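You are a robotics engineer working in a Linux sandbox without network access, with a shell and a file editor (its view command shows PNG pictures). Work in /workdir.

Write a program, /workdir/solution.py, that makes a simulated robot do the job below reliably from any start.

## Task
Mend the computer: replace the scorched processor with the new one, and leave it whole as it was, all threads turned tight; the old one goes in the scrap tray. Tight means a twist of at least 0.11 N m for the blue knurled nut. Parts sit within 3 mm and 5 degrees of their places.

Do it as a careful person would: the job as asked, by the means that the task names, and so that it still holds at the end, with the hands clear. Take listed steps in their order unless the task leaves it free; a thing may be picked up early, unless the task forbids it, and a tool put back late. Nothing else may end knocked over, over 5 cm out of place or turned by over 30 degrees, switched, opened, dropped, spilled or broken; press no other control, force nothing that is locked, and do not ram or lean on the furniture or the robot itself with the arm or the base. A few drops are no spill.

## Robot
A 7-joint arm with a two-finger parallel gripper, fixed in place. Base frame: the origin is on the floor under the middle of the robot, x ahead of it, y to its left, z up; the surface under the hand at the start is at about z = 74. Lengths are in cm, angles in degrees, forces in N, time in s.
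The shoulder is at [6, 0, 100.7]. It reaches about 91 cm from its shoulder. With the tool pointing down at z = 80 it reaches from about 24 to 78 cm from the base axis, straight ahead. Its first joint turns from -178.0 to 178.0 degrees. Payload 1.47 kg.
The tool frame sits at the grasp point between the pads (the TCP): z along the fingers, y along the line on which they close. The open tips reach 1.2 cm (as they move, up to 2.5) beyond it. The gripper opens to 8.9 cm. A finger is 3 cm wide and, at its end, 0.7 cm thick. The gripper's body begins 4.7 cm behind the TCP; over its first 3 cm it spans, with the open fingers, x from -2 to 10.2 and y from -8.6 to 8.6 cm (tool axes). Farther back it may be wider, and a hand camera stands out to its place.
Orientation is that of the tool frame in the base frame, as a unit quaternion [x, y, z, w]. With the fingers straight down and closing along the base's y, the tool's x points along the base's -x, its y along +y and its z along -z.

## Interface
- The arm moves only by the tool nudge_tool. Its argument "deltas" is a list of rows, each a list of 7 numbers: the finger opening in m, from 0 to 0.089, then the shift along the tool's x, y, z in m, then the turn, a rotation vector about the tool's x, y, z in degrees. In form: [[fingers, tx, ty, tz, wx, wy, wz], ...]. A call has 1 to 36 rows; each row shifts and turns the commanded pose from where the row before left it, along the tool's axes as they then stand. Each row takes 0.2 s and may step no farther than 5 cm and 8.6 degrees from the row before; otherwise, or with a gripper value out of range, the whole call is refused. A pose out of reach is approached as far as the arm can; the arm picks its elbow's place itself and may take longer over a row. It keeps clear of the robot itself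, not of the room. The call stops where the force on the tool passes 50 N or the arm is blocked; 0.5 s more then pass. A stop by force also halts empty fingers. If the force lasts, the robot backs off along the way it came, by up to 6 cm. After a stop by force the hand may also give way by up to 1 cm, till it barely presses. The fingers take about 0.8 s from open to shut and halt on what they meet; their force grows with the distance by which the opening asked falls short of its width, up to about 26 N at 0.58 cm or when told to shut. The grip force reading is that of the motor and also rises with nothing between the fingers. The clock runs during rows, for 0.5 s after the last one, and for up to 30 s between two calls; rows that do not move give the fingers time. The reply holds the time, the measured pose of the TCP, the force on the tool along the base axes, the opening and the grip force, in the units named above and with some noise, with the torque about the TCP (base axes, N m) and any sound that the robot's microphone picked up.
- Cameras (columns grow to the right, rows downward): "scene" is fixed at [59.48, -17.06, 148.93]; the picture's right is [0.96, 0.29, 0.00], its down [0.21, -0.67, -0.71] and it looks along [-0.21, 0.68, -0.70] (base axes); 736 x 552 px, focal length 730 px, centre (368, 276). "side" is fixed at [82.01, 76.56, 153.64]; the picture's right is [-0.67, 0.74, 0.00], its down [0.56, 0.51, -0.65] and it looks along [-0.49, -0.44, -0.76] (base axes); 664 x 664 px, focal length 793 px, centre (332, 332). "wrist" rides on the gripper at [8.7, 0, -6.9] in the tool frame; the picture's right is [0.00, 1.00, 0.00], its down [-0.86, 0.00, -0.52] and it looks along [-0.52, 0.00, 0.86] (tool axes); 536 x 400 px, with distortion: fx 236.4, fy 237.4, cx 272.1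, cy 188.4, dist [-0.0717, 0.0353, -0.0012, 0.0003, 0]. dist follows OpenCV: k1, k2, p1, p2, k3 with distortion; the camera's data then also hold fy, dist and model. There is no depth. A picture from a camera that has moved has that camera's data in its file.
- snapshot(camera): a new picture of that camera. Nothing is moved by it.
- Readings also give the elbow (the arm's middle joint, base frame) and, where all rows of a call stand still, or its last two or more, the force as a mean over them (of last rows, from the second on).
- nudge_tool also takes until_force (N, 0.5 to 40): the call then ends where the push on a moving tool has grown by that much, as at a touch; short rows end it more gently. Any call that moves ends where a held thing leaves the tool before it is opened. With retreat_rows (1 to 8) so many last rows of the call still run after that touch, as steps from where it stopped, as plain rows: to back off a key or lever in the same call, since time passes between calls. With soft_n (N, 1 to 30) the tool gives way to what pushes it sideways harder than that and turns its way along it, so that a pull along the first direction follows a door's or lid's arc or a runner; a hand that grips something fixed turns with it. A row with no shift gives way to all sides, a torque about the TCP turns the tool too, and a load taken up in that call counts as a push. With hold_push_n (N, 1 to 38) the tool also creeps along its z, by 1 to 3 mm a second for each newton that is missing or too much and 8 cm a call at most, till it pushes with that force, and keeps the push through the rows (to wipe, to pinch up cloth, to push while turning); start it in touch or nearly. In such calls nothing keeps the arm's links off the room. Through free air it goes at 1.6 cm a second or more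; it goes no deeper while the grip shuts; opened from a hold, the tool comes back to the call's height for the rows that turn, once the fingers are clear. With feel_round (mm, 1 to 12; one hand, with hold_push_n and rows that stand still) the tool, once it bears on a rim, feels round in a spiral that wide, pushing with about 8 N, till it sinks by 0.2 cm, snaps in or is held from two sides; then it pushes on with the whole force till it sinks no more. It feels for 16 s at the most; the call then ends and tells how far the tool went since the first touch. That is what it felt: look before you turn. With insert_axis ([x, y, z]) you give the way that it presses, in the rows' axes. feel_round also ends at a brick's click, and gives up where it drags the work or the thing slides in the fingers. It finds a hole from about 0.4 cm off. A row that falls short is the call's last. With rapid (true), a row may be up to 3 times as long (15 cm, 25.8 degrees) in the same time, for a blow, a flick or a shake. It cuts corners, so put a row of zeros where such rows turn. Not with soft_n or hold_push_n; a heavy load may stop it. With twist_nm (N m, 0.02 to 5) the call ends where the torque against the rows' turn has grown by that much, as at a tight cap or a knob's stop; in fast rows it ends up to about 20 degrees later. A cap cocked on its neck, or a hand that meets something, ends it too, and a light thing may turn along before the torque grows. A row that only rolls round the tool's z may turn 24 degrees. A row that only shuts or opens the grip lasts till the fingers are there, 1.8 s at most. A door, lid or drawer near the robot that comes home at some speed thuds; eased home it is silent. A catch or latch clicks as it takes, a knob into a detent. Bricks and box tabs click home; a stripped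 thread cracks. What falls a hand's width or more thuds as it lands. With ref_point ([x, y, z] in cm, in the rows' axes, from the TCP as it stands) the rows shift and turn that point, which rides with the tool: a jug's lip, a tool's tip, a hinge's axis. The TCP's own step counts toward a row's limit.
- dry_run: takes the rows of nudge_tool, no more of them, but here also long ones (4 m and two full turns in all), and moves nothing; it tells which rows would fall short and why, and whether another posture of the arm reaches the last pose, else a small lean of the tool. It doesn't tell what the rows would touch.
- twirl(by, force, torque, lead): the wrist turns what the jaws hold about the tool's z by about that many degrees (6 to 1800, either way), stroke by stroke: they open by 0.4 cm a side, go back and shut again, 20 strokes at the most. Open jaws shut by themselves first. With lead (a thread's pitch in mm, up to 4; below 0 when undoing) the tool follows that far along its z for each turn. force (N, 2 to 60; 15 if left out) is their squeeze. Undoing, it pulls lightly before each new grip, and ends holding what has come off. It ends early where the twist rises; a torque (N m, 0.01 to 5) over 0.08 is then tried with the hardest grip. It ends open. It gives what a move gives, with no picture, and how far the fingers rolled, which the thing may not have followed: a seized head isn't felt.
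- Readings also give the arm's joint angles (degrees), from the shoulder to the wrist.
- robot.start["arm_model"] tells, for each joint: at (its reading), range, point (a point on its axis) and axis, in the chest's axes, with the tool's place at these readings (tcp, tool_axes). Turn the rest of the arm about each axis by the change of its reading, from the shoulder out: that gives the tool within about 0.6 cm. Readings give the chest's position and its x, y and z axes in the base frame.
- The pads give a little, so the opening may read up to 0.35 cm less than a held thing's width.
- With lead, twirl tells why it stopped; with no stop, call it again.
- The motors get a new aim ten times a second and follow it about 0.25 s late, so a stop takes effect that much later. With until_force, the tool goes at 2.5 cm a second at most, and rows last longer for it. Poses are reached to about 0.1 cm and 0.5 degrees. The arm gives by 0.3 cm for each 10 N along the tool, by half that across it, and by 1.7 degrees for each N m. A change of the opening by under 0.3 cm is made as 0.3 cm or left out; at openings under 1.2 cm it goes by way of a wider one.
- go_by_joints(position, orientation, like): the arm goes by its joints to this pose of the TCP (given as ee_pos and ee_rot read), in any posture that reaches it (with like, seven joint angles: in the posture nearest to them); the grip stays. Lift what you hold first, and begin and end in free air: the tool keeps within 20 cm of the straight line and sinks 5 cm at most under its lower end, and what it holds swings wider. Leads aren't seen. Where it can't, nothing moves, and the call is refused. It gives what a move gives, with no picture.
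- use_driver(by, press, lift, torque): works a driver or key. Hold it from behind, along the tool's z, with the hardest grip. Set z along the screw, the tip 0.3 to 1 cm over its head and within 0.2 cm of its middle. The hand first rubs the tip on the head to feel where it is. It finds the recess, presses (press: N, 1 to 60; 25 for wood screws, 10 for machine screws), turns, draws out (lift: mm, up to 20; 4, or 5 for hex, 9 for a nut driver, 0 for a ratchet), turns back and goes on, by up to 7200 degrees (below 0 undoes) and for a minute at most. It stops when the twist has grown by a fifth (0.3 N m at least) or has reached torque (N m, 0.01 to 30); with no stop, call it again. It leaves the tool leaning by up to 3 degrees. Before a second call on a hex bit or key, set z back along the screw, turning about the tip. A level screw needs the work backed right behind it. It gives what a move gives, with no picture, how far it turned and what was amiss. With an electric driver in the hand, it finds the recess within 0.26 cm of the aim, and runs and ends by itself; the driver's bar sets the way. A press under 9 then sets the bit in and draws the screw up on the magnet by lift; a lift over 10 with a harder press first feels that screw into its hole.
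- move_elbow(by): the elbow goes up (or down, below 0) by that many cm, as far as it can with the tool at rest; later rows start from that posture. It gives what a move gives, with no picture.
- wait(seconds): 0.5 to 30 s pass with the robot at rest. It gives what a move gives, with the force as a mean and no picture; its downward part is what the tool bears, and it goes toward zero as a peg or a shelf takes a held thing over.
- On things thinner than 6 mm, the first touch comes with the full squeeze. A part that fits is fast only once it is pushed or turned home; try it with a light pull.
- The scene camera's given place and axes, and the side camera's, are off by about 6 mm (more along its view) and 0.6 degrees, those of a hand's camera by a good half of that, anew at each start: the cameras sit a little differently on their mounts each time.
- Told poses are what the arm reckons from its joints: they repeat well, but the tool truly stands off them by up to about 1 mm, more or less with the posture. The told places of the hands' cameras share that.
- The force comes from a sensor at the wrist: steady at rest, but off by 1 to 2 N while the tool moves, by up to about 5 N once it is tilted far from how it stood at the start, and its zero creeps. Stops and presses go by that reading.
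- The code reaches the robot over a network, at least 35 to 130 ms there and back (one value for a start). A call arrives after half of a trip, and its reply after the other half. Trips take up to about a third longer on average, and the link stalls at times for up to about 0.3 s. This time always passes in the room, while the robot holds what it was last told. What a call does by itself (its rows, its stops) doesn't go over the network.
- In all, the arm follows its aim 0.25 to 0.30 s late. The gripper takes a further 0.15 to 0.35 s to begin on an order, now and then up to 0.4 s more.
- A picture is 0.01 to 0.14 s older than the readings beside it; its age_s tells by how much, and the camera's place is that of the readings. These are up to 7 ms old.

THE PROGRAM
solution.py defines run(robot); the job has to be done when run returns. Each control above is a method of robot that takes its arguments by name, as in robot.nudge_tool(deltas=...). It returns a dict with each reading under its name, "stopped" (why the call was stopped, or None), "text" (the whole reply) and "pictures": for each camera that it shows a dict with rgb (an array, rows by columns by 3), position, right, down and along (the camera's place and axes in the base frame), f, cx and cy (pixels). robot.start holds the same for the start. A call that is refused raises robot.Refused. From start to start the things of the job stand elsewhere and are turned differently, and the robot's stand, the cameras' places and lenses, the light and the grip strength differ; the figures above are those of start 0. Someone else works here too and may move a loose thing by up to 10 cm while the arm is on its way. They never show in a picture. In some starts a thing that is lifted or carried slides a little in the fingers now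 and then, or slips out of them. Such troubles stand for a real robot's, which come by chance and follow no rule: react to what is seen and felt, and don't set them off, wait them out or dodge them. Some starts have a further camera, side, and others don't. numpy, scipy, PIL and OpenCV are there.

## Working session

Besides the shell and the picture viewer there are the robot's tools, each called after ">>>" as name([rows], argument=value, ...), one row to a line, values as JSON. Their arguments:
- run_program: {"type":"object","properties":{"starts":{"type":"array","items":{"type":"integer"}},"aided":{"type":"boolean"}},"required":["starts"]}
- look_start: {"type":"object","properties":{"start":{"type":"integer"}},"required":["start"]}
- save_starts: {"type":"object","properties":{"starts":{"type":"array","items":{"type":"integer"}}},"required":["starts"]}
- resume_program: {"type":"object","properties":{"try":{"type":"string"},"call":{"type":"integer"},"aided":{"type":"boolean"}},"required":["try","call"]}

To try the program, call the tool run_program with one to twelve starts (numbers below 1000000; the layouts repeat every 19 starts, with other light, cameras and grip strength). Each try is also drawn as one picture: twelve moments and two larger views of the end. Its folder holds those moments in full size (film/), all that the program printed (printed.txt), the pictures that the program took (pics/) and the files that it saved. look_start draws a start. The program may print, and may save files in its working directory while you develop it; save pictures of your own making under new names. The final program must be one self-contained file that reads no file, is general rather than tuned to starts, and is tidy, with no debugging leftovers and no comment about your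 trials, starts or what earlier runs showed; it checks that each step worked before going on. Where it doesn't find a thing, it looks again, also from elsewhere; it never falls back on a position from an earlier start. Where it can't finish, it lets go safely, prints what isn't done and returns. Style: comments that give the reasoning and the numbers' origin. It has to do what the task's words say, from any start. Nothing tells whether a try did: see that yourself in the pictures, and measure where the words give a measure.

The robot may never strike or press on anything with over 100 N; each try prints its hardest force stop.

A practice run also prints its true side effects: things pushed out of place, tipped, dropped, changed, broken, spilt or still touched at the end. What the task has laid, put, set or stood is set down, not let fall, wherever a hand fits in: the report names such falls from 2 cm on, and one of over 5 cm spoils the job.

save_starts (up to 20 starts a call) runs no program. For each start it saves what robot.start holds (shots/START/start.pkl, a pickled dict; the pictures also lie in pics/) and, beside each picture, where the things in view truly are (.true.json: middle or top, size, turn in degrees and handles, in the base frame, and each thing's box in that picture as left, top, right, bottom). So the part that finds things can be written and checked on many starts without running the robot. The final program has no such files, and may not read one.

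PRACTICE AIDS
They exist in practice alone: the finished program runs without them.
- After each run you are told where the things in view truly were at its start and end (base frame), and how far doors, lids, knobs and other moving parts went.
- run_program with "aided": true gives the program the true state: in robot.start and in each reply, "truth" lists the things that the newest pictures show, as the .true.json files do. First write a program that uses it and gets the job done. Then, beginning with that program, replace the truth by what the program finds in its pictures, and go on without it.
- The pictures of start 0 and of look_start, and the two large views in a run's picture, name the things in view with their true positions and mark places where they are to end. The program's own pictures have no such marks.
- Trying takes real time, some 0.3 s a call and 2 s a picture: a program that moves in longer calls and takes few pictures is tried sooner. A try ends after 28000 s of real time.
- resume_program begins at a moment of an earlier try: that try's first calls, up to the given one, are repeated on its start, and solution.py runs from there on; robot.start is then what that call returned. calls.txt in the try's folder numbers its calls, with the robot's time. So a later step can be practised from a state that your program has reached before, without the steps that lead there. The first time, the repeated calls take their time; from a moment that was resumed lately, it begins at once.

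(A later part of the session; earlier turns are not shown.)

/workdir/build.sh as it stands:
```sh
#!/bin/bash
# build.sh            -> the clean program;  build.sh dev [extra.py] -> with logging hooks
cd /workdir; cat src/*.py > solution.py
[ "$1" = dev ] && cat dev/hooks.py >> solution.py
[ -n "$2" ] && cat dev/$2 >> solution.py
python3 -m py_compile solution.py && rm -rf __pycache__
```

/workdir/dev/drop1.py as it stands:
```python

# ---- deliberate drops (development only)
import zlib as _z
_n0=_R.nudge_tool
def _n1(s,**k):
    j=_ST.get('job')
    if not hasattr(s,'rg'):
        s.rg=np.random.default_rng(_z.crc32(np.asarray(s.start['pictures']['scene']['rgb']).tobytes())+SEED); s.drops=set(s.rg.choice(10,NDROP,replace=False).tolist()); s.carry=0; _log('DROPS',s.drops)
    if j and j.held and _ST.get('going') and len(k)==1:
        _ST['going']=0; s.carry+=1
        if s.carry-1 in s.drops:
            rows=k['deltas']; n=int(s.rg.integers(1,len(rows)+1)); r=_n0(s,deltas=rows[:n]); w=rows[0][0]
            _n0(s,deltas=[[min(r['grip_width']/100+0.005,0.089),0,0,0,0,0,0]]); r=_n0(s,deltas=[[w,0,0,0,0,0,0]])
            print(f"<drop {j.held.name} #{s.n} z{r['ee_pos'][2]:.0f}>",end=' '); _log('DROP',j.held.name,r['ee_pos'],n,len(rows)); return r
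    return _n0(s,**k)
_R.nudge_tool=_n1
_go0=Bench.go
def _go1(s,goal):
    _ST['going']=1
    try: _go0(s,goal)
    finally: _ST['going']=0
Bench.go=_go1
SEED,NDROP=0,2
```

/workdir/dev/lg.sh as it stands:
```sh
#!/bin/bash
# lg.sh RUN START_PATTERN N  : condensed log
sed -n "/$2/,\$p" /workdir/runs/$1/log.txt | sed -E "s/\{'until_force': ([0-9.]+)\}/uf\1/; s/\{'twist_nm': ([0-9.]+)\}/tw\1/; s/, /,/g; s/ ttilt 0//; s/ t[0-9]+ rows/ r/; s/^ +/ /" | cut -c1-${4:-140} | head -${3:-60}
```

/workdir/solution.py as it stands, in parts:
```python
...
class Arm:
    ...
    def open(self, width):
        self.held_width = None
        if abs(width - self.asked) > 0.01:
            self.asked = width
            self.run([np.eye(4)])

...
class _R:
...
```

>>> run_program(starts=[1,2,3,5,6,8,9,12], aided=true)

```text
start 1: the program ran to its end; ended at 186 s after 105 calls; force stops 0; side effects: pc nut is still touched; picture: runs/021_start1/film.png
truly, at the start (base frame, cm): new processor middle [54.9, 27.0, 76.1], turned -84.0 degrees; finned cooling block middle [47.5, 10.0, 78.7], turned -90.0 degrees; processor fan middle [47.5, 10.0, 81.3], turned -90.0 degrees; blue knurled nut middle [47.5, 14.6, 83.0], turned -90.0 degrees; blue knurled nut middle [47.5, 5.4, 83.0], turned -90.0 degrees; scrap tray top [52.2, -13.4, 74.4], turned -108.0 degrees
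truly, at the end (base frame, cm): new processor middle [54.9, 27.0, 76.1], turned -84.0 degrees; finned cooling block middle [47.5, 10.0, 78.7], turned -90.0 degrees; processor fan middle [47.5, 10.0, 81.3], turned -90.0 degrees; blue knurled nut middle [47.6, 14.6, 84.6], turned -85.0 degrees; blue knurled nut middle [47.5, 5.4, 83.0], turned -90.0 degrees; scrap tray top [52.2, -13.4, 74.4], turned -108.0 degrees; open computer case middle [47.5, 10.0, 78.6], turned -90.0 degrees; processor carrier middle [54.9, 27.0, 74.9], turned -84.0 degrees; computer leaflet middle [74.9, 5.4, 87.3], turned -79.0 degrees; scrap tray middle [52.2, -13.4, 75.2], turned -108.0 degrees
^^^^^^^^^^^^^^^^^^^^^^^^^^^^^
  File "solution.py", line 1742, in _n1
    _ST['going']=0; s.carry+=1
                    ^^^^^^^^^^
TypeError: unsupported operand type(s) for +=: 'function' and 'int'

calls 197 time 186.2

start 2: the program ran to its end; ended at 197 s after 109 calls; force stops 0; side effects: pc nut is still touched; picture: runs/021_start2/film.png
truly, at the start (base frame, cm): new processor middle [33.1, 49.5, 76.1], turned -19.0 degrees; finned cooling block middle [51.3, 37.1, 78.7], turned -45.0 degrees; processor fan middle [51.3, 37.1, 81.3], turned -45.0 degrees; blue knurled nut middle [48.0, 40.4, 83.0], turned -45.0 degrees; blue knurled nut middle [54.5, 33.9, 83.0], turned -45.0 degrees; scrap tray top [71.2, 26.2, 74.4], turned -23.0 degrees; processor carrier middle [33.1, 49.5, 74.9], turned -19.0 degrees
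truly, at the end (base frame, cm): new processor middle [33.1, 49.5, 76.1], turned -19.0 degrees; finned cooling block middle [51.3, 37.1, 78.7], turned -45.0 degrees; processor fan middle [51.3, 37.1, 81.3], turned -45.0 degrees; blue knurled nut middle [48.0, 40.4, 84.4], turned -166.0 degrees; blue knurled nut middle [54.5, 33.9, 83.0], turned -45.0 degrees; scrap tray top [71.2, 26.2, 74.4], turned -23.0 degrees; open computer case middle [51.3, 37.1, 78.6], turned -45.0 degrees; processor carrier middle [33.1, 49.5, 74.9], turned -19.0 degrees; scrap tray middle [71.2, 26.2, 75.2], turned -23.0 degrees; computer leaflet middle [72.3, 60.3, 87.3], turned -27.0 degrees
^^^^^^^^^^^^^^^^^^^^^^^^^^^^^
  File "solution.py", line 1742, in _n1
    _ST['going']=0; s.carry+=1
                    ^^^^^^^^^^
TypeError: unsupported operand type(s) for +=: 'function' and 'int'

calls 205 time 197.4

start 3: the program ran to its end; ended at 193 s after 110 calls; force stops 0; side effects: pc nut is still touched; picture: runs/021_start3/film.png
truly, at the start (base frame, cm): new processor middle [15.3, 55.7, 76.1], turned -28.0 degrees; finned cooling block middle [30.1, 44.2, 78.7], turned -45.0 degrees; processor fan middle [30.1, 44.2, 81.3], turned -45.0 degrees; blue knurled nut middle [26.8, 47.4, 83.0], turned -45.0 degrees; blue knurled nut middle [33.3, 40.9, 83.0], turned -45.0 degrees; scrap tray top [46.2, 28.9, 74.4], turned -29.0 degrees; scrap tray middle [46.2, 28.9, 75.2], turned -29.0 degrees; open computer case middle [30.1, 44.2, 78.6], turned -45.0 degrees; computer leaflet middle [53.0, 64.3, 87.3], turned -61.0 degrees
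truly, at the end (base frame, cm): new processor middle [15.3, 55.7, 76.1], turned -28.0 degrees; finned cooling block middle [30.0, 44.2, 78.7], turned -45.0 degrees; processor fan middle [30.0, 44.2, 81.3], turned -45.0 degrees; blue knurled nut middle [26.8, 47.5, 84.5], turned -175.0 degrees; blue knurled nut middle [33.3, 40.9, 83.0], turned -45.0 degrees; scrap tray top [46.2, 28.9, 74.4], turned -29.0 degrees; open computer case middle [30.0, 44.2, 78.6], turned -45.0 degrees; processor carrier middle [15.3, 55.7, 74.9], turned -28.0 degrees; scrap tray middle [46.2, 28.9, 75.2], turned -29.0 degrees; computer leaflet middle [53.0, 64.3, 87.3], turned -61.0 degrees
^^^^^^^^^^^^^^^^^^^^^^^^^^^^^
  File "solution.py", line 1742, in _n1
    _ST['going']=0; s.carry+=1
                    ^^^^^^^^^^
TypeError: unsupported operand type(s) for +=: 'function' and 'int'

calls 207 time 193.1

start 5: the program ran to its end; ended at 209 s after 114 calls; force stops 0; side effects: pc nut is still touched; picture: runs/021_start5/film.png
truly, at the start (base frame, cm): new processor middle [53.8, 16.5, 76.1], turned -81.0 degrees; finned cooling block middle [47.5, 0.0, 78.7], turned -90.0 degrees; processor fan middle [47.5, 0.0, 81.3], turned -90.0 degrees; blue knurled nut middle [47.5, 4.6, 83.0], turned -90.0 degrees; blue knurled nut middle [47.5, -4.6, 83.0], turned -90.0 degrees; scrap tray top [52.1, -22.6, 74.4], turned -97.0 degrees; open computer case middle [47.5, 0.0, 78.6], turned -90.0 degrees; scrap tray middle [52.1, -22.6, 75.2], turned -97.0 degrees; processor carrier middle [53.8, 16.5, 74.9], turned -81.0 degrees
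truly, at the end (base frame, cm): new processor middle [53.8, 16.5, 76.1], turned -81.0 degrees; finned cooling block middle [47.5, 0.0, 78.7], turned -90.0 degrees; processor fan middle [47.5, 0.0, 81.3], turned -90.0 degrees; blue knurled nut middle [47.5, 4.7, 84.5], turned 20.0 degrees; blue knurled nut middle [47.5, -4.6, 83.0], turned -90.0 degrees; scrap tray top [52.1, -22.6, 74.4], turned -97.0 degrees; open computer case middle [47.5, 0.0, 78.6], turned -90.0 degrees; processor carrier middle [53.8, 16.5, 74.9], turned -81.0 degrees; computer leaflet middle [74.7, -2.4, 87.3], turned -93.0 degrees; scrap tray middle [52.1, -22.6, 75.2], turned -97.0 degrees
^^^^^^^^^^^^^^^^^^^^^^^^^^^^^
  File "solution.py", line 1742, in _n1
    _ST['going']=0; s.carry+=1
                    ^^^^^^^^^^
TypeError: unsupported operand type(s) for +=: 'function' and 'int'

calls 215 time 208.9

start 6: the program ran to its end; ended at 182 s after 104 calls; force stops 0; side effects: pc nut is still touched; picture: runs/021_start6/film.png
truly, at the start (base frame, cm): new processor middle [36.5, 46.6, 76.1], turned -62.0 degrees; finned cooling block middle [44.2, 30.1, 78.7], turned -45.0 degrees; processor fan middle [44.2, 30.1, 81.3], turned -45.0 degrees; blue knurled nut middle [40.9, 33.3, 83.0], turned -45.0 degrees; blue knurled nut middle [47.4, 26.8, 83.0], turned -45.0 degrees; scrap tray top [58.5, 10.7, 74.4], turned -21.0 degrees; scrap tray middle [58.5, 10.7, 75.2], turned -21.0 degrees
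truly, at the end (base frame, cm): new processor middle [36.5, 46.6, 76.1], turned -62.0 degrees; finned cooling block middle [44.2, 30.0, 78.7], turned -45.0 degrees; processor fan middle [44.2, 30.0, 81.3], turned -45.0 degrees; blue knurled nut middle [40.9, 33.3, 84.5], turned -42.0 degrees; blue knurled nut middle [47.4, 26.8, 83.0], turned -45.0 degrees; scrap tray top [58.5, 10.7, 74.4], turned -21.0 degrees; open computer case middle [44.2, 30.0, 78.6], turned -45.0 degrees; processor carrier middle [36.5, 46.6, 74.9], turned -62.0 degrees; computer leaflet middle [64.8, 48.7, 87.3], turned -51.0 degrees; scrap tray middle [58.5, 10.7, 75.2], turned -21.0 degrees
^^^^^^^^^^^^^^^^^^^^^^^^^^^^^
  File "solution.py", line 1742, in _n1
    _ST['going']=0; s.carry+=1
                    ^^^^^^^^^^
TypeError: unsupported operand type(s) for +=: 'function' and 'int'

calls 195 time 181.6

start 8: the program ran to its end; ended at 188 s after 110 calls; force stops 0; side effects: pc nut is still touched; picture: runs/021_start8/film.png
truly, at the start (base frame, cm): new processor middle [16.6, 63.5, 76.1], turned -62.0 degrees; finned cooling block middle [30.1, 44.2, 78.7], turned -45.0 degrees; processor fan middle [30.1, 44.2, 81.3], turned -45.0 degrees; blue knurled nut middle [26.8, 47.4, 83.0], turned -45.0 degrees; blue knurled nut middle [33.3, 40.9, 83.0], turned -45.0 degrees; scrap tray top [48.6, 35.2, 74.4], turned -68.0 degrees; open computer case middle [30.1, 44.2, 78.6], turned -45.0 degrees; scrap tray middle [48.6, 35.2, 75.2], turned -68.0 degrees; computer leaflet middle [52.9, 58.9, 87.3], turned -49.0 degrees
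truly, at the end (base frame, cm): new processor middle [16.6, 63.5, 76.1], turned -62.0 degrees; finned cooling block middle [30.0, 44.2, 78.7], turned -45.0 degrees; processor fan middle [30.0, 44.2, 81.3], turned -45.0 degrees; blue knurled nut middle [26.7, 47.5, 84.4], turned -177.0 degrees; blue knurled nut middle [33.3, 40.9, 83.0], turned -45.0 degrees; scrap tray top [48.6, 35.2, 74.4], turned -68.0 degrees; open computer case middle [30.0, 44.2, 78.6], turned -45.0 degrees; processor carrier middle [16.6, 63.5, 74.9], turned -62.0 degrees; scrap tray middle [48.6, 35.2, 75.2], turned -68.0 degrees; computer leaflet middle [52.9, 58.9, 87.3], turned -49.0 degrees
^^^^^^^^^^^^^^^^^^^^^^^^^^^^^
  File "solution.py", line 1742, in _n1
    _ST['going']=0; s.carry+=1
                    ^^^^^^^^^^
TypeError: unsupported operand type(s) for +=: 'function' and 'int'

calls 207 time 188.3

start 9: the program ran to its end; ended at 197 s after 113 calls; force stops 0; side effects: pc nut is still touched; picture: runs/021_start9/film.png
truly, at the start (base frame, cm): new processor middle [13.3, 62.4, 76.1], turned -51.0 degrees; finned cooling block middle [33.6, 47.7, 78.7], turned -45.0 degrees; processor fan middle [33.6, 47.7, 81.3], turned -45.0 degrees; blue knurled nut middle [30.3, 51.0, 83.0], turned -45.0 degrees; blue knurled nut middle [36.8, 44.5, 83.0], turned -45.0 degrees; scrap tray top [49.7, 32.5, 74.4], turned -32.0 degrees
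truly, at the end (base frame, cm): new processor middle [13.3, 62.4, 76.1], turned -51.0 degrees; finned cooling block middle [33.6, 47.7, 78.7], turned -45.0 degrees; processor fan middle [33.6, 47.7, 81.3], turned -45.0 degrees; blue knurled nut middle [30.4, 50.9, 84.5], turned 177.0 degrees; blue knurled nut middle [36.8, 44.5, 83.0], turned -45.0 degrees; scrap tray top [49.7, 32.5, 74.4], turned -32.0 degrees; open computer case middle [33.6, 47.7, 78.6], turned -45.0 degrees; processor carrier middle [13.3, 62.4, 74.9], turned -51.0 degrees; scrap tray middle [49.7, 32.5, 75.2], turned -32.0 degrees; computer leaflet middle [55.0, 71.2, 87.3], turned -33.0 degrees
^^^^^^^^^^^^^^^^^^^^^^^^^^^^^
  File "solution.py", line 1742, in _n1
    _ST['going']=0; s.carry+=1
                    ^^^^^^^^^^
TypeError: unsupported operand type(s) for +=: 'function' and 'int'

calls 213 time 197.4

start 12: the program ran to its end; ended at 194 s after 110 calls; force stops 0; side effects: pc nut is still touched; picture: runs/021_start12/film.png
truly, at the start (base frame, cm): new processor middle [20.4, 54.1, 76.1], turned -24.0 degrees; finned cooling block middle [37.1, 37.1, 78.7], turned -45.0 degrees; processor fan middle [37.1, 37.1, 81.3], turned -45.0 degrees; blue knurled nut middle [33.9, 40.4, 83.0], turned -45.0 degrees; blue knurled nut middle [40.4, 33.9, 83.0], turned -45.0 degrees; scrap tray top [56.5, 21.0, 74.4], turned -40.0 degrees; scrap tray middle [56.5, 21.0, 75.2], turned -40.0 degrees
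truly, at the end (base frame, cm): new processor middle [20.4, 54.1, 76.1], turned -24.0 degrees; finned cooling block middle [37.1, 37.1, 78.7], turned -45.0 degrees; processor fan middle [37.1, 37.1, 81.3], turned -45.0 degrees; blue knurled nut middle [33.9, 40.4, 84.5], turned -167.0 degrees; blue knurled nut middle [40.4, 33.9, 83.0], turned -45.0 degrees; scrap tray top [56.5, 21.0, 74.4], turned -40.0 degrees; open computer case middle [37.1, 37.1, 78.6], turned -45.0 degrees; processor carrier middle [20.4, 54.1, 74.9], turned -24.0 degrees; computer leaflet middle [62.2, 54.7, 87.3], turned -60.0 degrees; scrap tray middle [56.5, 21.0, 75.2], turned -40.0 degrees
^^^^^^^^^^^^^^^^^^^^^^^^^^^^^
  File "solution.py", line 1742, in _n1
    _ST['going']=0; s.carry+=1
                    ^^^^^^^^^^
TypeError: unsupported operand type(s) for +=: 'function' and 'int'

calls 207 time 193.6
```

```bash
cd /workdir && sed -i "s/if not hasattr(s,'rg'):/if 'rg' not in s.__dict__:/" dev/drop1.py && ./build.sh dev drop1.py && mkdir -p /tmp/h && cd /tmp/h && python3 - <<'E'
import pickle,types
exec(open('/workdir/solution.py').read())
st=pickle.load(open('/workdir/shots/0/start.pkl','rb'))
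class Rb:
    start=st; Refused=KeyError
    def nudge_tool(s,**k): return dict(st,text='',stopped=None)
r=_R(Rb()); _ST['job']=types.SimpleNamespace(held=types.SimpleNamespace(name='x'))
for i in range(10): _ST['going']=1; r.nudge_tool(deltas=[[0.02,0,0,0,0,0,0]]*5)
E
```

```text
<drop x #5 z109> <drop x #8 z109> 
```

>>> run_program(starts=[1,2,3,5,6,8,9,12], aided=true)

```text
start 1: the program ran to its end; ended at 1388 s after 826 calls; force stops 0; side effects: none; picture: runs/022_start1/film.png
truly, at the start (base frame, cm): new processor middle [54.9, 27.0, 76.1], turned -84.0 degrees; finned cooling block middle [47.5, 10.0, 78.7], turned -90.0 degrees; processor fan middle [47.5, 10.0, 81.3], turned -90.0 degrees; blue knurled nut middle [47.5, 14.6, 83.0], turned -90.0 degrees; blue knurled nut middle [47.5, 5.4, 83.0], turned -90.0 degrees; scrap tray top [52.2, -13.4, 74.4], turned -108.0 degrees
truly, at the end (base frame, cm): new processor middle [47.4, 10.0, 76.8], turned -90.0 degrees; finned cooling block middle [47.4, 10.0, 78.7], turned -90.0 degrees; processor fan middle [47.4, 9.9, 81.3], turned -90.0 degrees; blue knurled nut middle [47.4, 14.6, 83.0], turned -43.0 degrees; blue knurled nut middle [47.4, 5.4, 83.0], turned -178.0 degrees; scorched processor middle [52.4, -13.2, 74.7], turned 180.0 degrees; scrap tray top [52.2, -13.4, 74.4], turned -108.0 degrees; open computer case middle [47.4, 10.0, 78.6], turned -90.0 degrees; processor carrier middle [54.9, 27.0, 74.9], turned -84.0 degrees; computer leaflet middle [74.9, 5.4, 87.3], turned -79.0 degrees; scrap tray middle [52.2, -13.4, 75.2], turned -108.0 degrees
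<drop blue nut #105 z81> [set_down blue nut #105] Mishap: it slipped out of the fingers.
<drop cooling block #374 z83> [insert cooling block #374] Mishap: it slipped out of the fingers.
Done: the new processor is in, and both nuts are tight.
calls 826 time 1387.5

start 2: the program ran to its end; ended at 1429 s after 881 calls; force stops 0; side effects: none; picture: runs/022_start2/film.png
truly, at the start (base frame, cm): new processor middle [33.1, 49.5, 76.1], turned -19.0 degrees; finned cooling block middle [51.3, 37.1, 78.7], turned -45.0 degrees; processor fan middle [51.3, 37.1, 81.3], turned -45.0 degrees; blue knurled nut middle [48.0, 40.4, 83.0], turned -45.0 degrees; blue knurled nut middle [54.5, 33.9, 83.0], turned -45.0 degrees; scrap tray top [71.2, 26.2, 74.4], turned -23.0 degrees; processor carrier middle [33.1, 49.5, 74.9], turned -19.0 degrees
truly, at the end (base frame, cm): new processor middle [51.3, 37.1, 76.8], turned -45.0 degrees; finned cooling block middle [51.3, 37.1, 78.7], turned -45.0 degrees; processor fan middle [51.2, 37.1, 81.3], turned -45.0 degrees; blue knurled nut middle [48.0, 40.3, 83.0], turned -161.0 degrees; blue knurled nut middle [54.5, 33.8, 83.0], turned -132.0 degrees; scorched processor middle [70.2, 26.3, 74.7], turned -75.0 degrees; scrap tray top [71.2, 26.2, 74.4], turned -23.0 degrees; open computer case middle [51.3, 37.1, 78.6], turned -45.0 degrees; processor carrier middle [33.1, 49.5, 74.9], turned -19.0 degrees; scrap tray middle [71.2, 26.2, 75.2], turned -23.0 degrees; computer leaflet middle [72.3, 60.3, 87.3], turned -27.0 degrees
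<drop blue nut #188 z80> [set_down blue nut #188] Mishap: it slipped out of the fingers.
Mishap: there is no room to put the blue nut down.
<drop blue nut #606 z79> [set_down blue nut #606] Mishap: it slipped out of the fingers.
Done: the new processor is in, and both nuts are tight.
calls 881 time 1429.3

start 3: the program ran to its end; ended at 1112 s after 651 calls; force stops 0; side effects: none; picture: runs/022_start3/film.png
truly, at the start (base frame, cm): new processor middle [15.3, 55.7, 76.1], turned -28.0 degrees; finned cooling block middle [30.1, 44.2, 78.7], turned -45.0 degrees; processor fan middle [30.1, 44.2, 81.3], turned -45.0 degrees; blue knurled nut middle [26.8, 47.4, 83.0], turned -45.0 degrees; blue knurled nut middle [33.3, 40.9, 83.0], turned -45.0 degrees; scrap tray top [46.2, 28.9, 74.4], turned -29.0 degrees; scrap tray middle [46.2, 28.9, 75.2], turned -29.0 degrees; open computer case middle [30.1, 44.2, 78.6], turned -45.0 degrees; computer leaflet middle [53.0, 64.3, 87.3], turned -61.0 degrees
truly, at the end (base frame, cm): new processor middle [15.3, 55.7, 76.1], turned -28.0 degrees; finned cooling block middle [26.1, 26.7, 75.7], turned -45.0 degrees; processor fan middle [8.5, 40.3, 74.9], turned -44.0 degrees; blue knurled nut middle [15.5, 33.3, 74.7], turned -174.0 degrees; blue knurled nut middle [19.0, 29.8, 74.7], turned -39.0 degrees; scorched processor middle [36.3, 31.7, 74.3], turned -76.0 degrees; scrap tray top [46.2, 28.9, 74.4], turned -29.0 degrees; scrap tray middle [46.2, 28.9, 75.2], turned -29.0 degrees; open computer case middle [30.0, 44.2, 78.6], turned -45.0 degrees; processor carrier middle [15.3, 55.7, 74.9], turned -28.0 degrees; computer leaflet middle [53.0, 64.3, 87.3], turned -61.0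 degrees
<drop fan #206 z85> [set_down fan #206] Mishap: it slipped out of the fingers.
<drop scorched processor #457 z82> [set_down scorched processor #457] Mishap: it slipped out of the fingers.
[pick scorched processor #557] Mishap: the scorched processor cannot be gripped where it lies.
[pick scorched processor #580] Mishap: the scorched processor cannot be gripped where it lies.
[pick scorched processor #603] Mishap: the scorched processor cannot be gripped where it lies.
[pick scorched processor #626] Mishap: the scorched processor cannot be gripped where it lies.
[pick scorched processor #649] Mishap: the scorched processor cannot be gripped where it lies.
Not done: put the scorched processor in the scrap tray; fit the new processor; fit the cooling block; fit the fan; fit the blue nut; fit the blue nut; tighten the nuts.
calls 651 time 1112.0

start 5: the program ran to its end; ended at 1446 s after 846 calls; force stops 0; side effects: none; picture: runs/022_start5/film.png
truly, at the start (base frame, cm): new processor middle [53.8, 16.5, 76.1], turned -81.0 degrees; finned cooling block middle [47.5, 0.0, 78.7], turned -90.0 degrees; processor fan middle [47.5, 0.0, 81.3], turned -90.0 degrees; blue knurled nut middle [47.5, 4.6, 83.0], turned -90.0 degrees; blue knurled nut middle [47.5, -4.6, 83.0], turned -90.0 degrees; scrap tray top [52.1, -22.6, 74.4], turned -97.0 degrees; open computer case middle [47.5, 0.0, 78.6], turned -90.0 degrees; scrap tray middle [52.1, -22.6, 75.2], turned -97.0 degrees; processor carrier middle [53.8, 16.5, 74.9], turned -81.0 degrees
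truly, at the end (base frame, cm): new processor middle [47.3, 0.0, 76.8], turned -90.0 degrees; finned cooling block middle [47.4, 0.0, 78.7], turned -90.0 degrees; processor fan middle [47.3, 0.0, 81.3], turned -90.0 degrees; blue knurled nut middle [47.4, 4.6, 83.0], turned 159.0 degrees; blue knurled nut middle [47.4, -4.6, 83.0], turned -48.0 degrees; scorched processor middle [52.1, -22.5, 74.7], turned -179.0 degrees; scrap tray top [52.1, -22.6, 74.4], turned -97.0 degrees; open computer case middle [47.4, 0.0, 78.6], turned -90.0 degrees; processor carrier middle [53.8, 16.5, 74.9], turned -81.0 degrees; computer leaflet middle [74.7, -2.4, 87.3], turned -93.0 degrees; scrap tray middle [52.1, -22.6, 75.2], turned -97.0 degrees
<drop cooling block #322 z79> [insert cooling block #322] Mishap: the hand did not get to its place.
[set_down cooling block #323] <drop cooling block #374 z78> [insert cooling block #374] Mishap: the hand did not get to its place.
[pick fan #440] Mishap: the fan is not where it was.
[insert blue nut #604] Mishap: it slipped out of the fingers.
Done: the new processor is in, and both nuts are tight.
calls 846 time 1445.4

start 6: the program ran to its end; ended at 2498 s after 1488 calls; force stops 0; side effects: none; picture: runs/022_start6/film.png
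truly, at the start (base frame, cm): new processor middle [36.5, 46.6, 76.1], turned -62.0 degrees; finned cooling block middle [44.2, 30.1, 78.7], turned -45.0 degrees; processor fan middle [44.2, 30.1, 81.3], turned -45.0 degrees; blue knurled nut middle [40.9, 33.3, 83.0], turned -45.0 degrees; blue knurled nut middle [47.4, 26.8, 83.0], turned -45.0 degrees; scrap tray top [58.5, 10.7, 74.4], turned -21.0 degrees; scrap tray middle [58.5, 10.7, 75.2], turned -21.0 degrees
truly, at the end (base frame, cm): new processor middle [44.1, 30.0, 76.8], turned -45.0 degrees; finned cooling block middle [44.1, 30.0, 78.7], turned -45.0 degrees; processor fan middle [44.1, 29.9, 81.3], turned -45.0 degrees; blue knurled nut middle [40.9, 33.2, 83.0], turned -21.0 degrees; blue knurled nut middle [47.4, 26.7, 83.0], turned -154.0 degrees; scorched processor middle [57.5, 10.8, 74.7], turned -75.0 degrees; scrap tray top [58.5, 10.7, 74.4], turned -21.0 degrees; open computer case middle [44.1, 30.0, 78.6], turned -45.0 degrees; processor carrier middle [36.5, 46.6, 74.9], turned -62.0 degrees; computer leaflet middle [64.8, 48.7, 87.3], turned -51.0 degrees; scrap tray middle [58.5, 10.7, 75.2], turned -21.0 degrees
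<drop blue nut #184 z83> [set_down blue nut #184] Mishap: it slipped out of the fingers.
[insert cooling block #544] Mishap: it slipped out of the fingers.
Mishap: there is no room to put the cooling block down.
<drop cooling block #690 z82> [insert cooling block #690] Mishap: it slipped out of the fingers.
Mishap: there is no room to put the cooling block down.
Done: the new processor is in, and both nuts are tight.
calls 1488 time 2497.7

start 8: the program ran to its end; ended at 1634 s after 994 calls; force stops 1, the hardest at 50 N; side effects: pc case was pushed out of place; picture: runs/022_start8/film.png
truly, at the start (base frame, cm): new processor middle [16.6, 63.5, 76.1], turned -62.0 degrees; finned cooling block middle [30.1, 44.2, 78.7], turned -45.0 degrees; processor fan middle [30.1, 44.2, 81.3], turned -45.0 degrees; blue knurled nut middle [26.8, 47.4, 83.0], turned -45.0 degrees; blue knurled nut middle [33.3, 40.9, 83.0], turned -45.0 degrees; scrap tray top [48.6, 35.2, 74.4], turned -68.0 degrees; open computer case middle [30.1, 44.2, 78.6], turned -45.0 degrees; scrap tray middle [48.6, 35.2, 75.2], turned -68.0 degrees; computer leaflet middle [52.9, 58.9, 87.3], turned -49.0 degrees
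truly, at the end (base frame, cm): new processor middle [26.8, 36.1, 76.8], turned -43.0 degrees; finned cooling block middle [26.8, 36.1, 78.7], turned -43.0 degrees; processor fan middle [26.8, 36.1, 81.3], turned -43.0 degrees; blue knurled nut middle [23.4, 39.2, 83.0], turned -113.0 degrees; blue knurled nut middle [30.1, 32.9, 83.0], turned -82.0 degrees; scorched processor middle [48.5, 35.2, 74.7], turned -135.0 degrees; scrap tray top [48.6, 35.2, 74.4], turned -68.0 degrees; open computer case middle [26.8, 36.0, 78.6], turned -43.0 degrees; computer leaflet middle [52.9, 58.9, 87.3], turned -49.0 degrees; scrap tray middle [48.6, 35.2, 75.2], turned -68.0 degrees; processor carrier middle [16.6, 63.5, 74.9], turned -62.0 degrees
<drop cooling block #337 z81> [insert cooling block #337] Mishap: the hand did not get to its place.
[set_down cooling block #338] <drop cooling block #433 z80> [set_down cooling block #433] Mishap: it slipped out of the fingers.
Done: the new processor is in, and both nuts are tight.
calls 994 time 1633.6

start 9: the program ran to its end; ended at 1255 s after 751 calls; force stops 0; side effects: none; picture: runs/022_start9/film.png
truly, at the start (base frame, cm): new processor middle [13.3, 62.4, 76.1], turned -51.0 degrees; finned cooling block middle [33.6, 47.7, 78.7], turned -45.0 degrees; processor fan middle [33.6, 47.7, 81.3], turned -45.0 degrees; blue knurled nut middle [30.3, 51.0, 83.0], turned -45.0 degrees; blue knurled nut middle [36.8, 44.5, 83.0], turned -45.0 degrees; scrap tray top [49.7, 32.5, 74.4], turned -32.0 degrees
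truly, at the end (base frame, cm): new processor middle [33.6, 47.7, 76.8], turned -45.0 degrees; finned cooling block middle [33.5, 47.7, 78.7], turned -45.0 degrees; processor fan middle [33.6, 47.7, 81.3], turned -45.0 degrees; blue knurled nut middle [30.3, 50.9, 83.0], turned -158.0 degrees; blue knurled nut middle [36.8, 44.4, 83.0], turned 1.0 degrees; scorched processor middle [49.7, 32.6, 74.7], turned -105.0 degrees; scrap tray top [49.7, 32.5, 74.4], turned -32.0 degrees; open computer case middle [33.6, 47.7, 78.6], turned -45.0 degrees; scrap tray middle [49.7, 32.5, 75.2], turned -32.0 degrees; computer leaflet middle [55.0, 71.2, 87.3], turned -33.0 degrees; processor carrier middle [13.3, 62.4, 74.9], turned -51.0 degrees
<drop blue nut #183 z78> [set_down blue nut #183] Mishap: it slipped out of the fingers.
<drop blue nut #430 z78> [insert blue nut #430] Mishap: it slipped out of the fingers.
Done: the new processor is in, and both nuts are tight.
calls 751 time 1254.4

start 12: the program ran to its end; ended at 1483 s after 901 calls; force stops 0; side effects: none; picture: runs/022_start12/film.png
truly, at the start (base frame, cm): new processor middle [20.4, 54.1, 76.1], turned -24.0 degrees; finned cooling block middle [37.1, 37.1, 78.7], turned -45.0 degrees; processor fan middle [37.1, 37.1, 81.3], turned -45.0 degrees; blue knurled nut middle [33.9, 40.4, 83.0], turned -45.0 degrees; blue knurled nut middle [40.4, 33.9, 83.0], turned -45.0 degrees; scrap tray top [56.5, 21.0, 74.4], turned -40.0 degrees; scrap tray middle [56.5, 21.0, 75.2], turned -40.0 degrees
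truly, at the end (base frame, cm): new processor middle [37.0, 37.0, 76.8], turned -45.0 degrees; finned cooling block middle [37.0, 37.0, 78.7], turned -45.0 degrees; processor fan middle [37.0, 37.0, 81.3], turned -45.0 degrees; blue knurled nut middle [33.8, 40.3, 83.0], turned -13.0 degrees; blue knurled nut middle [40.3, 33.8, 83.0], turned 117.0 degrees; scorched processor middle [56.6, 21.2, 74.7], turned -104.0 degrees; scrap tray top [56.5, 21.0, 74.4], turned -40.0 degrees; open computer case middle [37.1, 37.0, 78.6], turned -45.0 degrees; computer leaflet middle [62.2, 54.7, 87.3], turned -60.0 degrees; processor carrier middle [20.4, 54.1, 74.9], turned -24.0 degrees; scrap tray middle [56.5, 21.0, 75.2], turned -40.0 degrees
<drop new processor #338 z80> [insert new processor #338] Mishap: it slipped out of the fingers.
<drop fan #517 z86> [insert fan #517] Mishap: it slipped out of the fingers.
Done: the new processor is in, and both nuts are tight.
calls 901 time 1482.5
```

```bash
cd /workdir && dev/lg.sh 022_start8 "^insert cooling" 42 170 | grep -v "fit.*\(tray\|carrier\|nut\|old\)"
```

```text
insert cooling block #334 t559
DROP cooling block [26.58,40.55,80.83] 15 22
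!! Failed in insert: the hand did not get to its place #337 p[26.6,40.6,80.8]
free_hand  #337 t565
set_down cooling block #337 t565
 #338 r 13 {} p[25.72,29.78,79.83] F[-0.1,-0.4,-0.4] T0.01 w5.24 g25.1 j7 -71.0 @ 13: the force on the tool passed its limit at 50 N (the readings are from after the stop
!! Failed in set_down: the hand did not get to its place #338 p[25.7,29.8,79.8]
 #339 r 36 uf2.5 p[25.73,29.78,79.84] F[-0.7,-0.7,-0.2] T0.01 w5.24 g25.3 j7 -70.9 @ 1: touch; the commanded pose now lies on the row's line,as far along as the tool got
overview  #342 t574
 fit[47] case c0.32 o0.38 s0.44 moved [3.38,-7.04,0.0] [0.0,0.0,2.1] err [0.66,0.73] yaw 0.1
find case #346 t580
 hunt[50] case c0.37 o0.72 s0.82 at [26.8,36.1,74.0] tilt 0 err [0.0,0.0] yaw 0.1 15.9s
 hunt[50] case c0.32 o0.40 s0.38 at [26.8,36.1,74.0] tilt 0 err [-0.04,-0.01] yaw 179.5 15.9s
 hunt[50] case c0.30 o0.41 s0.36 at [26.8,36.1,74.0] tilt 0 err [-0.0,0.02] yaw -89.3 15.9s
 exam[53] case c0.44 o0.74 s0.86 scores [2.4] moved [-0.02,0.01,0.0] [0.0,0.0,-0.1] z 74.01 tilt 0 err [0.0,0.02] yaw 0.0
find blue nut #364 t616
 hunt[56] nut c0.84 o0.59 s0.75 at [15.1,32.2,74.7] tilt 2 err [-0.02,0.02,-0.02] yaw 140.9 1.2s
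 hunt[56] nut c0.86 o0.59 s0.73 at [15.1,32.2,74.7] tilt 1 err [-0.03,0.01,-0.04] yaw -113.2 1.2s
 hunt[56] nut c0.85 o0.59 s0.72 at [15.1,32.2,74.6] tilt 1 err [-0.04,-0.0,-0.05] yaw -58.2 1.2s
 hunt[56] nut c0.87 o0.58 s0.77 at [15.1,32.2,74.6] tilt 4 err [0.01,0.01,-0.05] yaw 152.5 1.7s
 hunt[56] nut c0.86 o0.59 s0.77 at [15.1,32.2,74.6] tilt 1 err [-0.03,-0.0,-0.07] yaw 121.9 1.7s
 hunt[56] nut c0.86 o0.58 s0.77 at [15.1,32.2,74.6] tilt 2 err [-0.01,0.02,-0.06] yaw -70.7 1.7s
 exam[59] blue nut c0.76 o0.50 s0.65 scores [2.16,2.16,2.16,2.16,1.59,1.59,1.59,1.59] moved [-0.0,-0.02,0.06] [-0.2,-5.4,-178.3] z 74.71 tilt 1 err [-0.01,-0.0,0.01] yaw 
 fit[59] fan c0.77 o0.41 s0.35 moved [0.43,-4.06,0.0] [0.0,0.0,-6.8] err [0.34,0.21,0.01] yaw 10.1
find fan #382 t644
 hunt[62] fan c1.03 o0.51 s0.72 at [9.6,36.9,74.8] tilt 1 err [0.02,0.02,-0.08] yaw 0.1 1.6s
 hunt[62] fan c1.02 o0.51 s0.70 at [9.6,36.9,74.8] tilt 1 err [0.02,0.02,-0.07] yaw 180.0 1.6s
 hunt[62] fan c0.65 o0.23 s0.17 at [9.6,36.2,74.7] tilt 2 err [-0.01,-0.69,-0.18] yaw 44.0 1.6s
 hunt[62] fan c1.02 o0.51 s0.71 at [9.6,36.9,74.8] tilt 1 err [0.02,0.02,-0.09] yaw 0.0 3.6s
 hunt[62] fan c1.02 o0.51 s0.71 at [9.6,36.9,74.8] tilt 1 err [0.02,0.02,-0.09] yaw 0.0 3.6s
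 hunt[62] fan c1.02 o0.51 s0.71 at [9.6,36.9,74.8] tilt 1 err [0.02,0.02,-0.09] yaw -180.0 3.6s
 exam[65] fan c0.97 o0.50 s0.77 scores [2.48,2.48,1.68,1.68,1.25,1.25,1.19,1.19] moved [0.0,0.0,0.04] [0.1,-0.7,180.0] z 74.86 tilt 0 err [0.03,0.02,-0.04] yaw -180.0
find cooling block #400 t673
 hunt[68] block c0.80 o0.46 s0.55 at [25.1,30.9,77.6] tilt 1 err [0.19,0.24,-0.3] yaw 179.8 ttilt 14 1.8s
 hunt[68] block c0.80 o0.45 s0.57 at [25.1,30.9,77.5] tilt 1 err [0.21,0.21,-0.36] yaw -0.1 ttilt 14 1.8s
 hunt[68] block c0.53 o0.30 s0.32 at [24.6,30.5,77.3] tilt 2 err [-0.26,-0.22,-0.57] yaw -87.3 ttilt 14 1.8s
 hunt[68] block c0.78 o0.60 s0.80 at [24.9,30.7,77.8] tilt 16 err [-0.03,0.0,-0.13] yaw 179.9 ttilt 14 3.4s
 hunt[68] block c0.80 o0.58 s0.79 at [24.9,30.7,77.8] tilt 14 err [0.01,0.03,-0.07] yaw 179.9 ttilt 14 3.4s
```

```bash
cd /workdir && dev/lg.sh 022_start6 "^insert cooling" 2000 150 | grep -v -e "fit\[" -e hunt -e "^ #" -e settle -e overview | cut -c1-190 | head -70
```

```text
insert cooling block #543 t868
!! Dropped in insert: it slipped out of the fingers #544 p[36.4,19.2,80.2]
free_hand  #544 t870
find cooling block #550 t879
 exam[120] cooling block c0.86 o0.65 s0.81 scores [2.64,2.64,1.94,1.94,1.0,1.0,0.73,0.73] moved [-0.0,0.02,0.06] [0.4,-0.1,0.2] z 75.68 tilt 0 err [-0
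sits_right new processor #568 t909
 exam[123] new processor c0.56 o0.73 s0.81 scores [2.47,2.13,2.12,2.1,-0.26,-0.26,-0.26,-0.26] moved [-0.03,0.03,-0.05] [0.1,-0.0,-0.1] z 76.74 tilt 0
 any_hold tilt 0 -> w5.0 rest tilt 0 z 1.70 lean up 2 down 2 tip [-0.0,-0.02,-1.01] 0.5s
pick cooling block #577 t925
free_hand  #589 t951
find cooling block #599 t978
 exam[132] cooling block c0.86 o0.65 s0.80 scores [2.63,2.63,1.91,1.91,0.98,0.98,0.67,0.67] moved [-0.0,-0.02,0.01] [-0.1,0.2,0.1] z 75.69 tilt 0 err 
sits_right new processor #617 t1009
 exam[135] new processor c0.59 o0.71 s0.82 scores [2.48,2.11,2.08,2.05,0.04,0.04,0.04,0.04] moved [-0.02,0.03,0.04] [-0.8,0.4,-0.1] z 76.83 tilt 1 err
 any_hold tilt 0 -> w5.0 rest tilt 0 z 1.70 lean up 2 down 2 tip [0.0,0.08,-1.0] 0.9s
pick cooling block #626 t1024
set_down cooling block #638 t1045
find cooling block #650 t1062
 exam[145] cooling block c0.85 o0.65 s0.78 scores [2.61,2.61,1.71,1.71,0.99,0.99,0.69,0.69] moved [0.01,0.02,0.04] [0.1,0.1,-0.1] z 75.69 tilt 0 err [
sits_right new processor #668 t1092
 exam[148] new processor c0.58 o0.71 s0.86 scores [2.51,2.16,2.12,2.09,-0.05,-0.05,-0.05,-0.05] moved [-0.02,0.03,0.07] [-0.4,1.0,-0.2] z 76.86 tilt 1
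pick cooling block #677 t1108
insert cooling block #687 t1130
DROP cooling block [39.13,21.21,81.59] 8 19
!! Dropped in insert: it slipped out of the fingers #690 p[39.1,21.2,81.6]
free_hand  #690 t1135
find blue nut #696 t1143
 exam[157] blue nut c0.72 o0.58 s0.64 scores [2.23,2.23,2.23,2.23,1.71,1.71,1.71,1.71] moved [0.01,0.01,0.03] [0.4,0.6,2.1] z 74.72 tilt 1 err [-0.02,
find cooling block #714 t1172
 exam[163] cooling block c0.31 o0.59 s0.68 scores [1.88,1.88,1.61,1.61,1.46,1.46,1.37,1.37] moved [-0.06,0.02,-0.04] [0.5,-0.2,0.0] z 76.46 tilt 90 er
 exam[170] cooling block c0.31 o0.57 s0.62 scores [1.79,1.79,1.59,1.59,1.47,1.47,1.34,1.34] moved [-0.06,0.05,-0.05] [-2.0,-1.8,-0.8] z 76.47 tilt 90 
 exam[176] cooling block c0.31 o0.57 s0.66 scores [1.83,1.83,1.65,1.65,1.46,1.46,1.35,1.35] moved [0.01,0.0,0.03] [-0.5,0.3,0.3] z 76.44 tilt 90 err [
 exam[183] cooling block c0.31 o0.59 s0.66 scores [1.85,1.85,1.58,1.58,1.48,1.48,1.39,1.39] moved [-0.03,-0.0,-0.01] [0.1,0.1,-0.0] z 76.47 tilt 90 er
 exam[195] cooling block c0.31 o0.57 s0.67 scores [1.83,1.83,1.58,1.58,1.48,1.48,1.36,1.36] moved [-0.03,0.01,0.02] [0.3,0.2,-179.8] z 76.43 tilt 90 e
 exam[207] cooling block c-0.15 o0.36 s0.35 scores [0.74,0.74,0.7,0.7,0.65,0.65,0.57,0.57] moved [0.01,-0.38,0.3] [1.1,7.2,-176.1] z 76.66 tilt 55 err
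sits_right new processor #871 t1462
 exam[213] new processor c0.61 o0.71 s0.83 scores [2.52,2.19,2.16,2.14,-0.31,-0.31,-0.31,-0.31] moved [-0.02,0.02,0.05] [-0.3,0.2,-0.1] z 76.84 tilt 0
 any_hold tilt 90 -> w5.0 rest tilt 0 z 2.65 lean up 42 down 48 tip [-0.0,-0.75,0.14] 0.6s
pick cooling block #880 t1481
free_hand  #892 t1504
find blue nut #901 t1524
 exam[222] blue nut c0.74 o0.57 s0.61 scores [2.21,2.21,2.21,2.21,1.78,1.78,1.78,1.78] moved [0.0,0.04,0.01] [1.2,-0.6,-87.5] z 74.69 tilt 1 err [-0.0
find cooling block #919 t1552
 exam[228] cooling block c0.31 o0.58 s0.61 scores [1.79,1.79,1.66,1.66,1.49,1.49,1.36,1.36] moved [-0.01,-0.03,0.0] [0.5,-0.1,0.3] z 76.47 tilt 90 err
 exam[235] cooling block c0.31 o0.58 s0.70 scores [1.89,1.89,1.6,1.6,1.46,1.46,1.37,1.37] moved [-0.0,0.02,-0.05] [0.7,0.6,0.3] z 76.44 tilt 90 err [-
 exam[241] cooling block c0.31 o0.57 s0.66 scores [1.82,1.82,1.64,1.64,1.44,1.44,1.35,1.35] moved [0.03,0.04,-0.03] [-0.4,-0.0,-179.5] z 76.44 tilt 90
 exam[248] cooling block c0.31 o0.57 s0.69 scores [1.86,1.86,1.55,1.55,1.46,1.46,1.36,1.36] moved [-0.01,-0.02,0.01] [0.3,-0.1,0.2] z 76.43 tilt 90 er
sits_right new processor #1058 t1811
 exam[272] new processor c0.57 o0.73 s0.84 scores [2.51,2.16,2.1,1.92,-0.21,-0.21,-0.21,-0.21] moved [-0.04,0.03,-0.02] [-0.3,0.6,-0.0] z 76.78 tilt 1
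 any_hold tilt 90 -> w5.0 rest tilt 0 z 1.70 lean up 37 down 53 tip [-0.0,-1.27,0.45] 0.6s
pick cooling block #1067 t1830
set_down cooling block #1077 t1849
find cooling block #1089 t1872
 exam[282] cooling block c0.84 o0.66 s0.75 scores [2.57,2.57,1.45,1.45,1.0,1.0,0.6,0.6] moved [0.04,-0.0,0.01] [0.2,-0.0,180.0] z 75.64 tilt 0 err [-0
sits_right new processor #1107 t1903
 exam[285] new processor c0.56 o0.73 s0.83 scores [2.49,2.17,2.14,2.09,0.17,0.17,0.17,0.17] moved [-0.04,0.04,-0.02] [-0.6,-0.2,-0.0] z 76.78 tilt 1 e
pick cooling block #1116 t1920
insert cooling block #1128 t1943
sits_right cooling block #1142 t1971
 exam[292] cooling block c0.70 o0.69 s0.83 scores [2.56,2.56,1.75,1.75,1.28,1.28,0.75,0.75] moved [0.02,-0.05,-0.0] [-0.0,0.4,179.8] z 78.75 tilt 0 er
pick fan #1151 t1987
insert fan #1161 t2004
sits_right fan #1177 t2031
 exam[299] fan c0.77 o0.52 s0.78 scores [2.34,2.34,1.43,1.43,1.12,1.12,1.06,1.06] moved [0.07,-0.03,-0.05] [-0.1,-0.0,-0.4] z 81.31 tilt 0 err [-0.05,
pick blue nut #1186 t2047
insert blue nut #1200 t2069
run_on blue nut #1208 t2083
pick blue nut #1269 t2178
insert blue nut #1279 t2191
run_on blue nut #1297 t2213
```

```bash
cd /workdir && python3 -c "import mujoco" 2>&1 | tail -1; python3 -c "import pybullet" 2>&1 | tail -1; for s in 1 2 3 5 6 9 12; do echo "== $s"; dev/lg.sh 022_start$s "." 3000 200 | grep -A400 -E "^(DROP |!!)" | grep -E "^(DROP |!!)|any_hold|^find" | cut -c1-110 | uniq | head -14; done
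```

```text
ModuleNotFoundError: No module named 'pybullet'
== 1
DROP blue nut [40.85,13.84,80.53] 9 19
!! Dropped in set_down: it slipped out of the fingers #105 p[40.8,13.8,80.5]
find blue nut #111 t198
 any_hold tilt 0 -> w2.56 rest tilt 0 z 0.75 lean up 0 down 0 tip [0.0,0.71,-0.37] 1.1s
find blue nut #151 t267
DROP cooling block [43.85,10.12,83.13] 17 22
!! Dropped in insert: it slipped out of the fingers #374 p[43.8,10.1,83.1]
find cooling block #380 t655
 any_hold tilt 18 -> w5.0 rest tilt 0 z 1.70 lean up 9 down 9 tip [-0.0,-0.09,-0.69] 0.6s
find cooling block #424 t730
== 2
DROP blue nut [46.87,26.46,80.49] 12 19
!! Dropped in set_down: it slipped out of the fingers #188 p[46.9,26.5,80.5]
find blue nut #194 t343
 any_hold tilt 89 -> w2.56 rest tilt 0 z 0.80 lean up 58 down 31 tip [0.0,0.62,0.03] 1.0s
find blue nut #517 t869
 any_hold tilt 88 -> w2.56 rest tilt 0 z 0.75 lean up 59 down 30 tip [0.0,0.53,0.07] 0.6s
DROP blue nut [44.32,23.82,79.0] 5 14
!! Dropped in set_down: it slipped out of the fingers #606 p[44.3,23.8,79.0]
find blue nut #612 t1017
 any_hold tilt 0 -> w2.56 rest tilt 0 z 0.75 lean up 0 down 0 tip [0.0,0.23,-0.43] 1.1s
find blue nut #652 t1080
== 3
DROP fan [27.76,42.83,84.78] 3 19
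!! Dropped in set_down: it slipped out of the fingers #206 p[27.8,42.8,84.8]
find fan #212 t361
 any_hold tilt 90 -> w5.0 rest tilt 0 z 1.14 lean up 58 down 32 tip [0.0,2.62,-0.36] 2.7s
find fan #402 t690
DROP scorched processor [33.58,35.06,82.07] 16 28
!! Dropped in set_down: it slipped out of the fingers #457 p[33.6,35.1,82.1]
find scorched processor #463 t792
 any_hold tilt 0 -> None 0.4s
!! Failed in pick: the scorched processor cannot be gripped where it lies #557 p[36.2,31.7,80.5]
find scorched processor #562 t958
 any_hold tilt 0 -> None 0.4s
!! Failed in pick: the scorched processor cannot be gripped where it lies #580 p[36.3,31.7,80.4]
find scorched processor #585 t998
== 5
DROP cooling block [33.29,-8.81,79.2] 3 22
!! Failed in insert: the hand did not get to its place #322 p[33.3,-8.8,79.2]
!! Failed in set_down: the hand did not get to its place #323 p[32.8,-10.5,79.1]
find cooling block #332 t577
DROP cooling block [32.94,-10.04,78.19] 1 21
!! Failed in insert: the hand did not get to its place #374 p[32.9,-10.0,78.2]
!! Failed in pick: the fan is not where it was #440 p[32.0,10.4,81.0]
find fan #446 t780
!! Dropped in insert: it slipped out of the fingers #604 p[36.8,-3.9,80.5]
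find blue nut #610 t1066
== 6
DROP blue nut [43.07,22.51,83.39] 7 19
!! Dropped in set_down: it slipped out of the fingers #184 p[43.1,22.5,83.4]
find blue nut #190 t328
 any_hold tilt 60 -> w2.56 rest tilt 0 z 0.76 lean up 2 down 58 tip [-0.0,-0.42,0.62] 0.8s
find blue nut #390 t636
!! Dropped in insert: it slipped out of the fingers #544 p[36.4,19.2,80.2]
find cooling block #550 t879
 any_hold tilt 0 -> w5.0 rest tilt 0 z 1.70 lean up 2 down 2 tip [-0.0,-0.02,-1.01] 0.5s
find cooling block #599 t978
 any_hold tilt 0 -> w5.0 rest tilt 0 z 1.70 lean up 2 down 2 tip [0.0,0.08,-1.0] 0.9s
find cooling block #650 t1062
DROP cooling block [39.13,21.21,81.59] 8 19
!! Dropped in insert: it slipped out of the fingers #690 p[39.1,21.2,81.6]
find blue nut #696 t1143
== 9
DROP blue nut [23.74,32.82,78.13] 19 20
!! Dropped in set_down: it slipped out of the fingers #183 p[23.7,32.8,78.1]
find blue nut #189 t336
DROP blue nut [19.25,37.4,78.02] 1 20
!! Dropped in insert: it slipped out of the fingers #430 p[19.2,37.4,78.0]
find blue nut #436 t745
== 12
DROP new processor [22.76,48.8,79.65] 5 26
!! Dropped in insert: it slipped out of the fingers #338 p[22.8,48.8,79.6]
find new processor #344 t586
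 any_hold tilt 15 -> w4.0 rest tilt 0 z 0.39 lean up 16 down 1 tip [-0.34,0.0,-0.39] 0.4s
find new processor #385 t654
DROP fan [36.08,36.24,85.56] 20 21
!! Dropped in insert: it slipped out of the fingers #517 p[36.1,36.2,85.6]
find fan #523 t870
```

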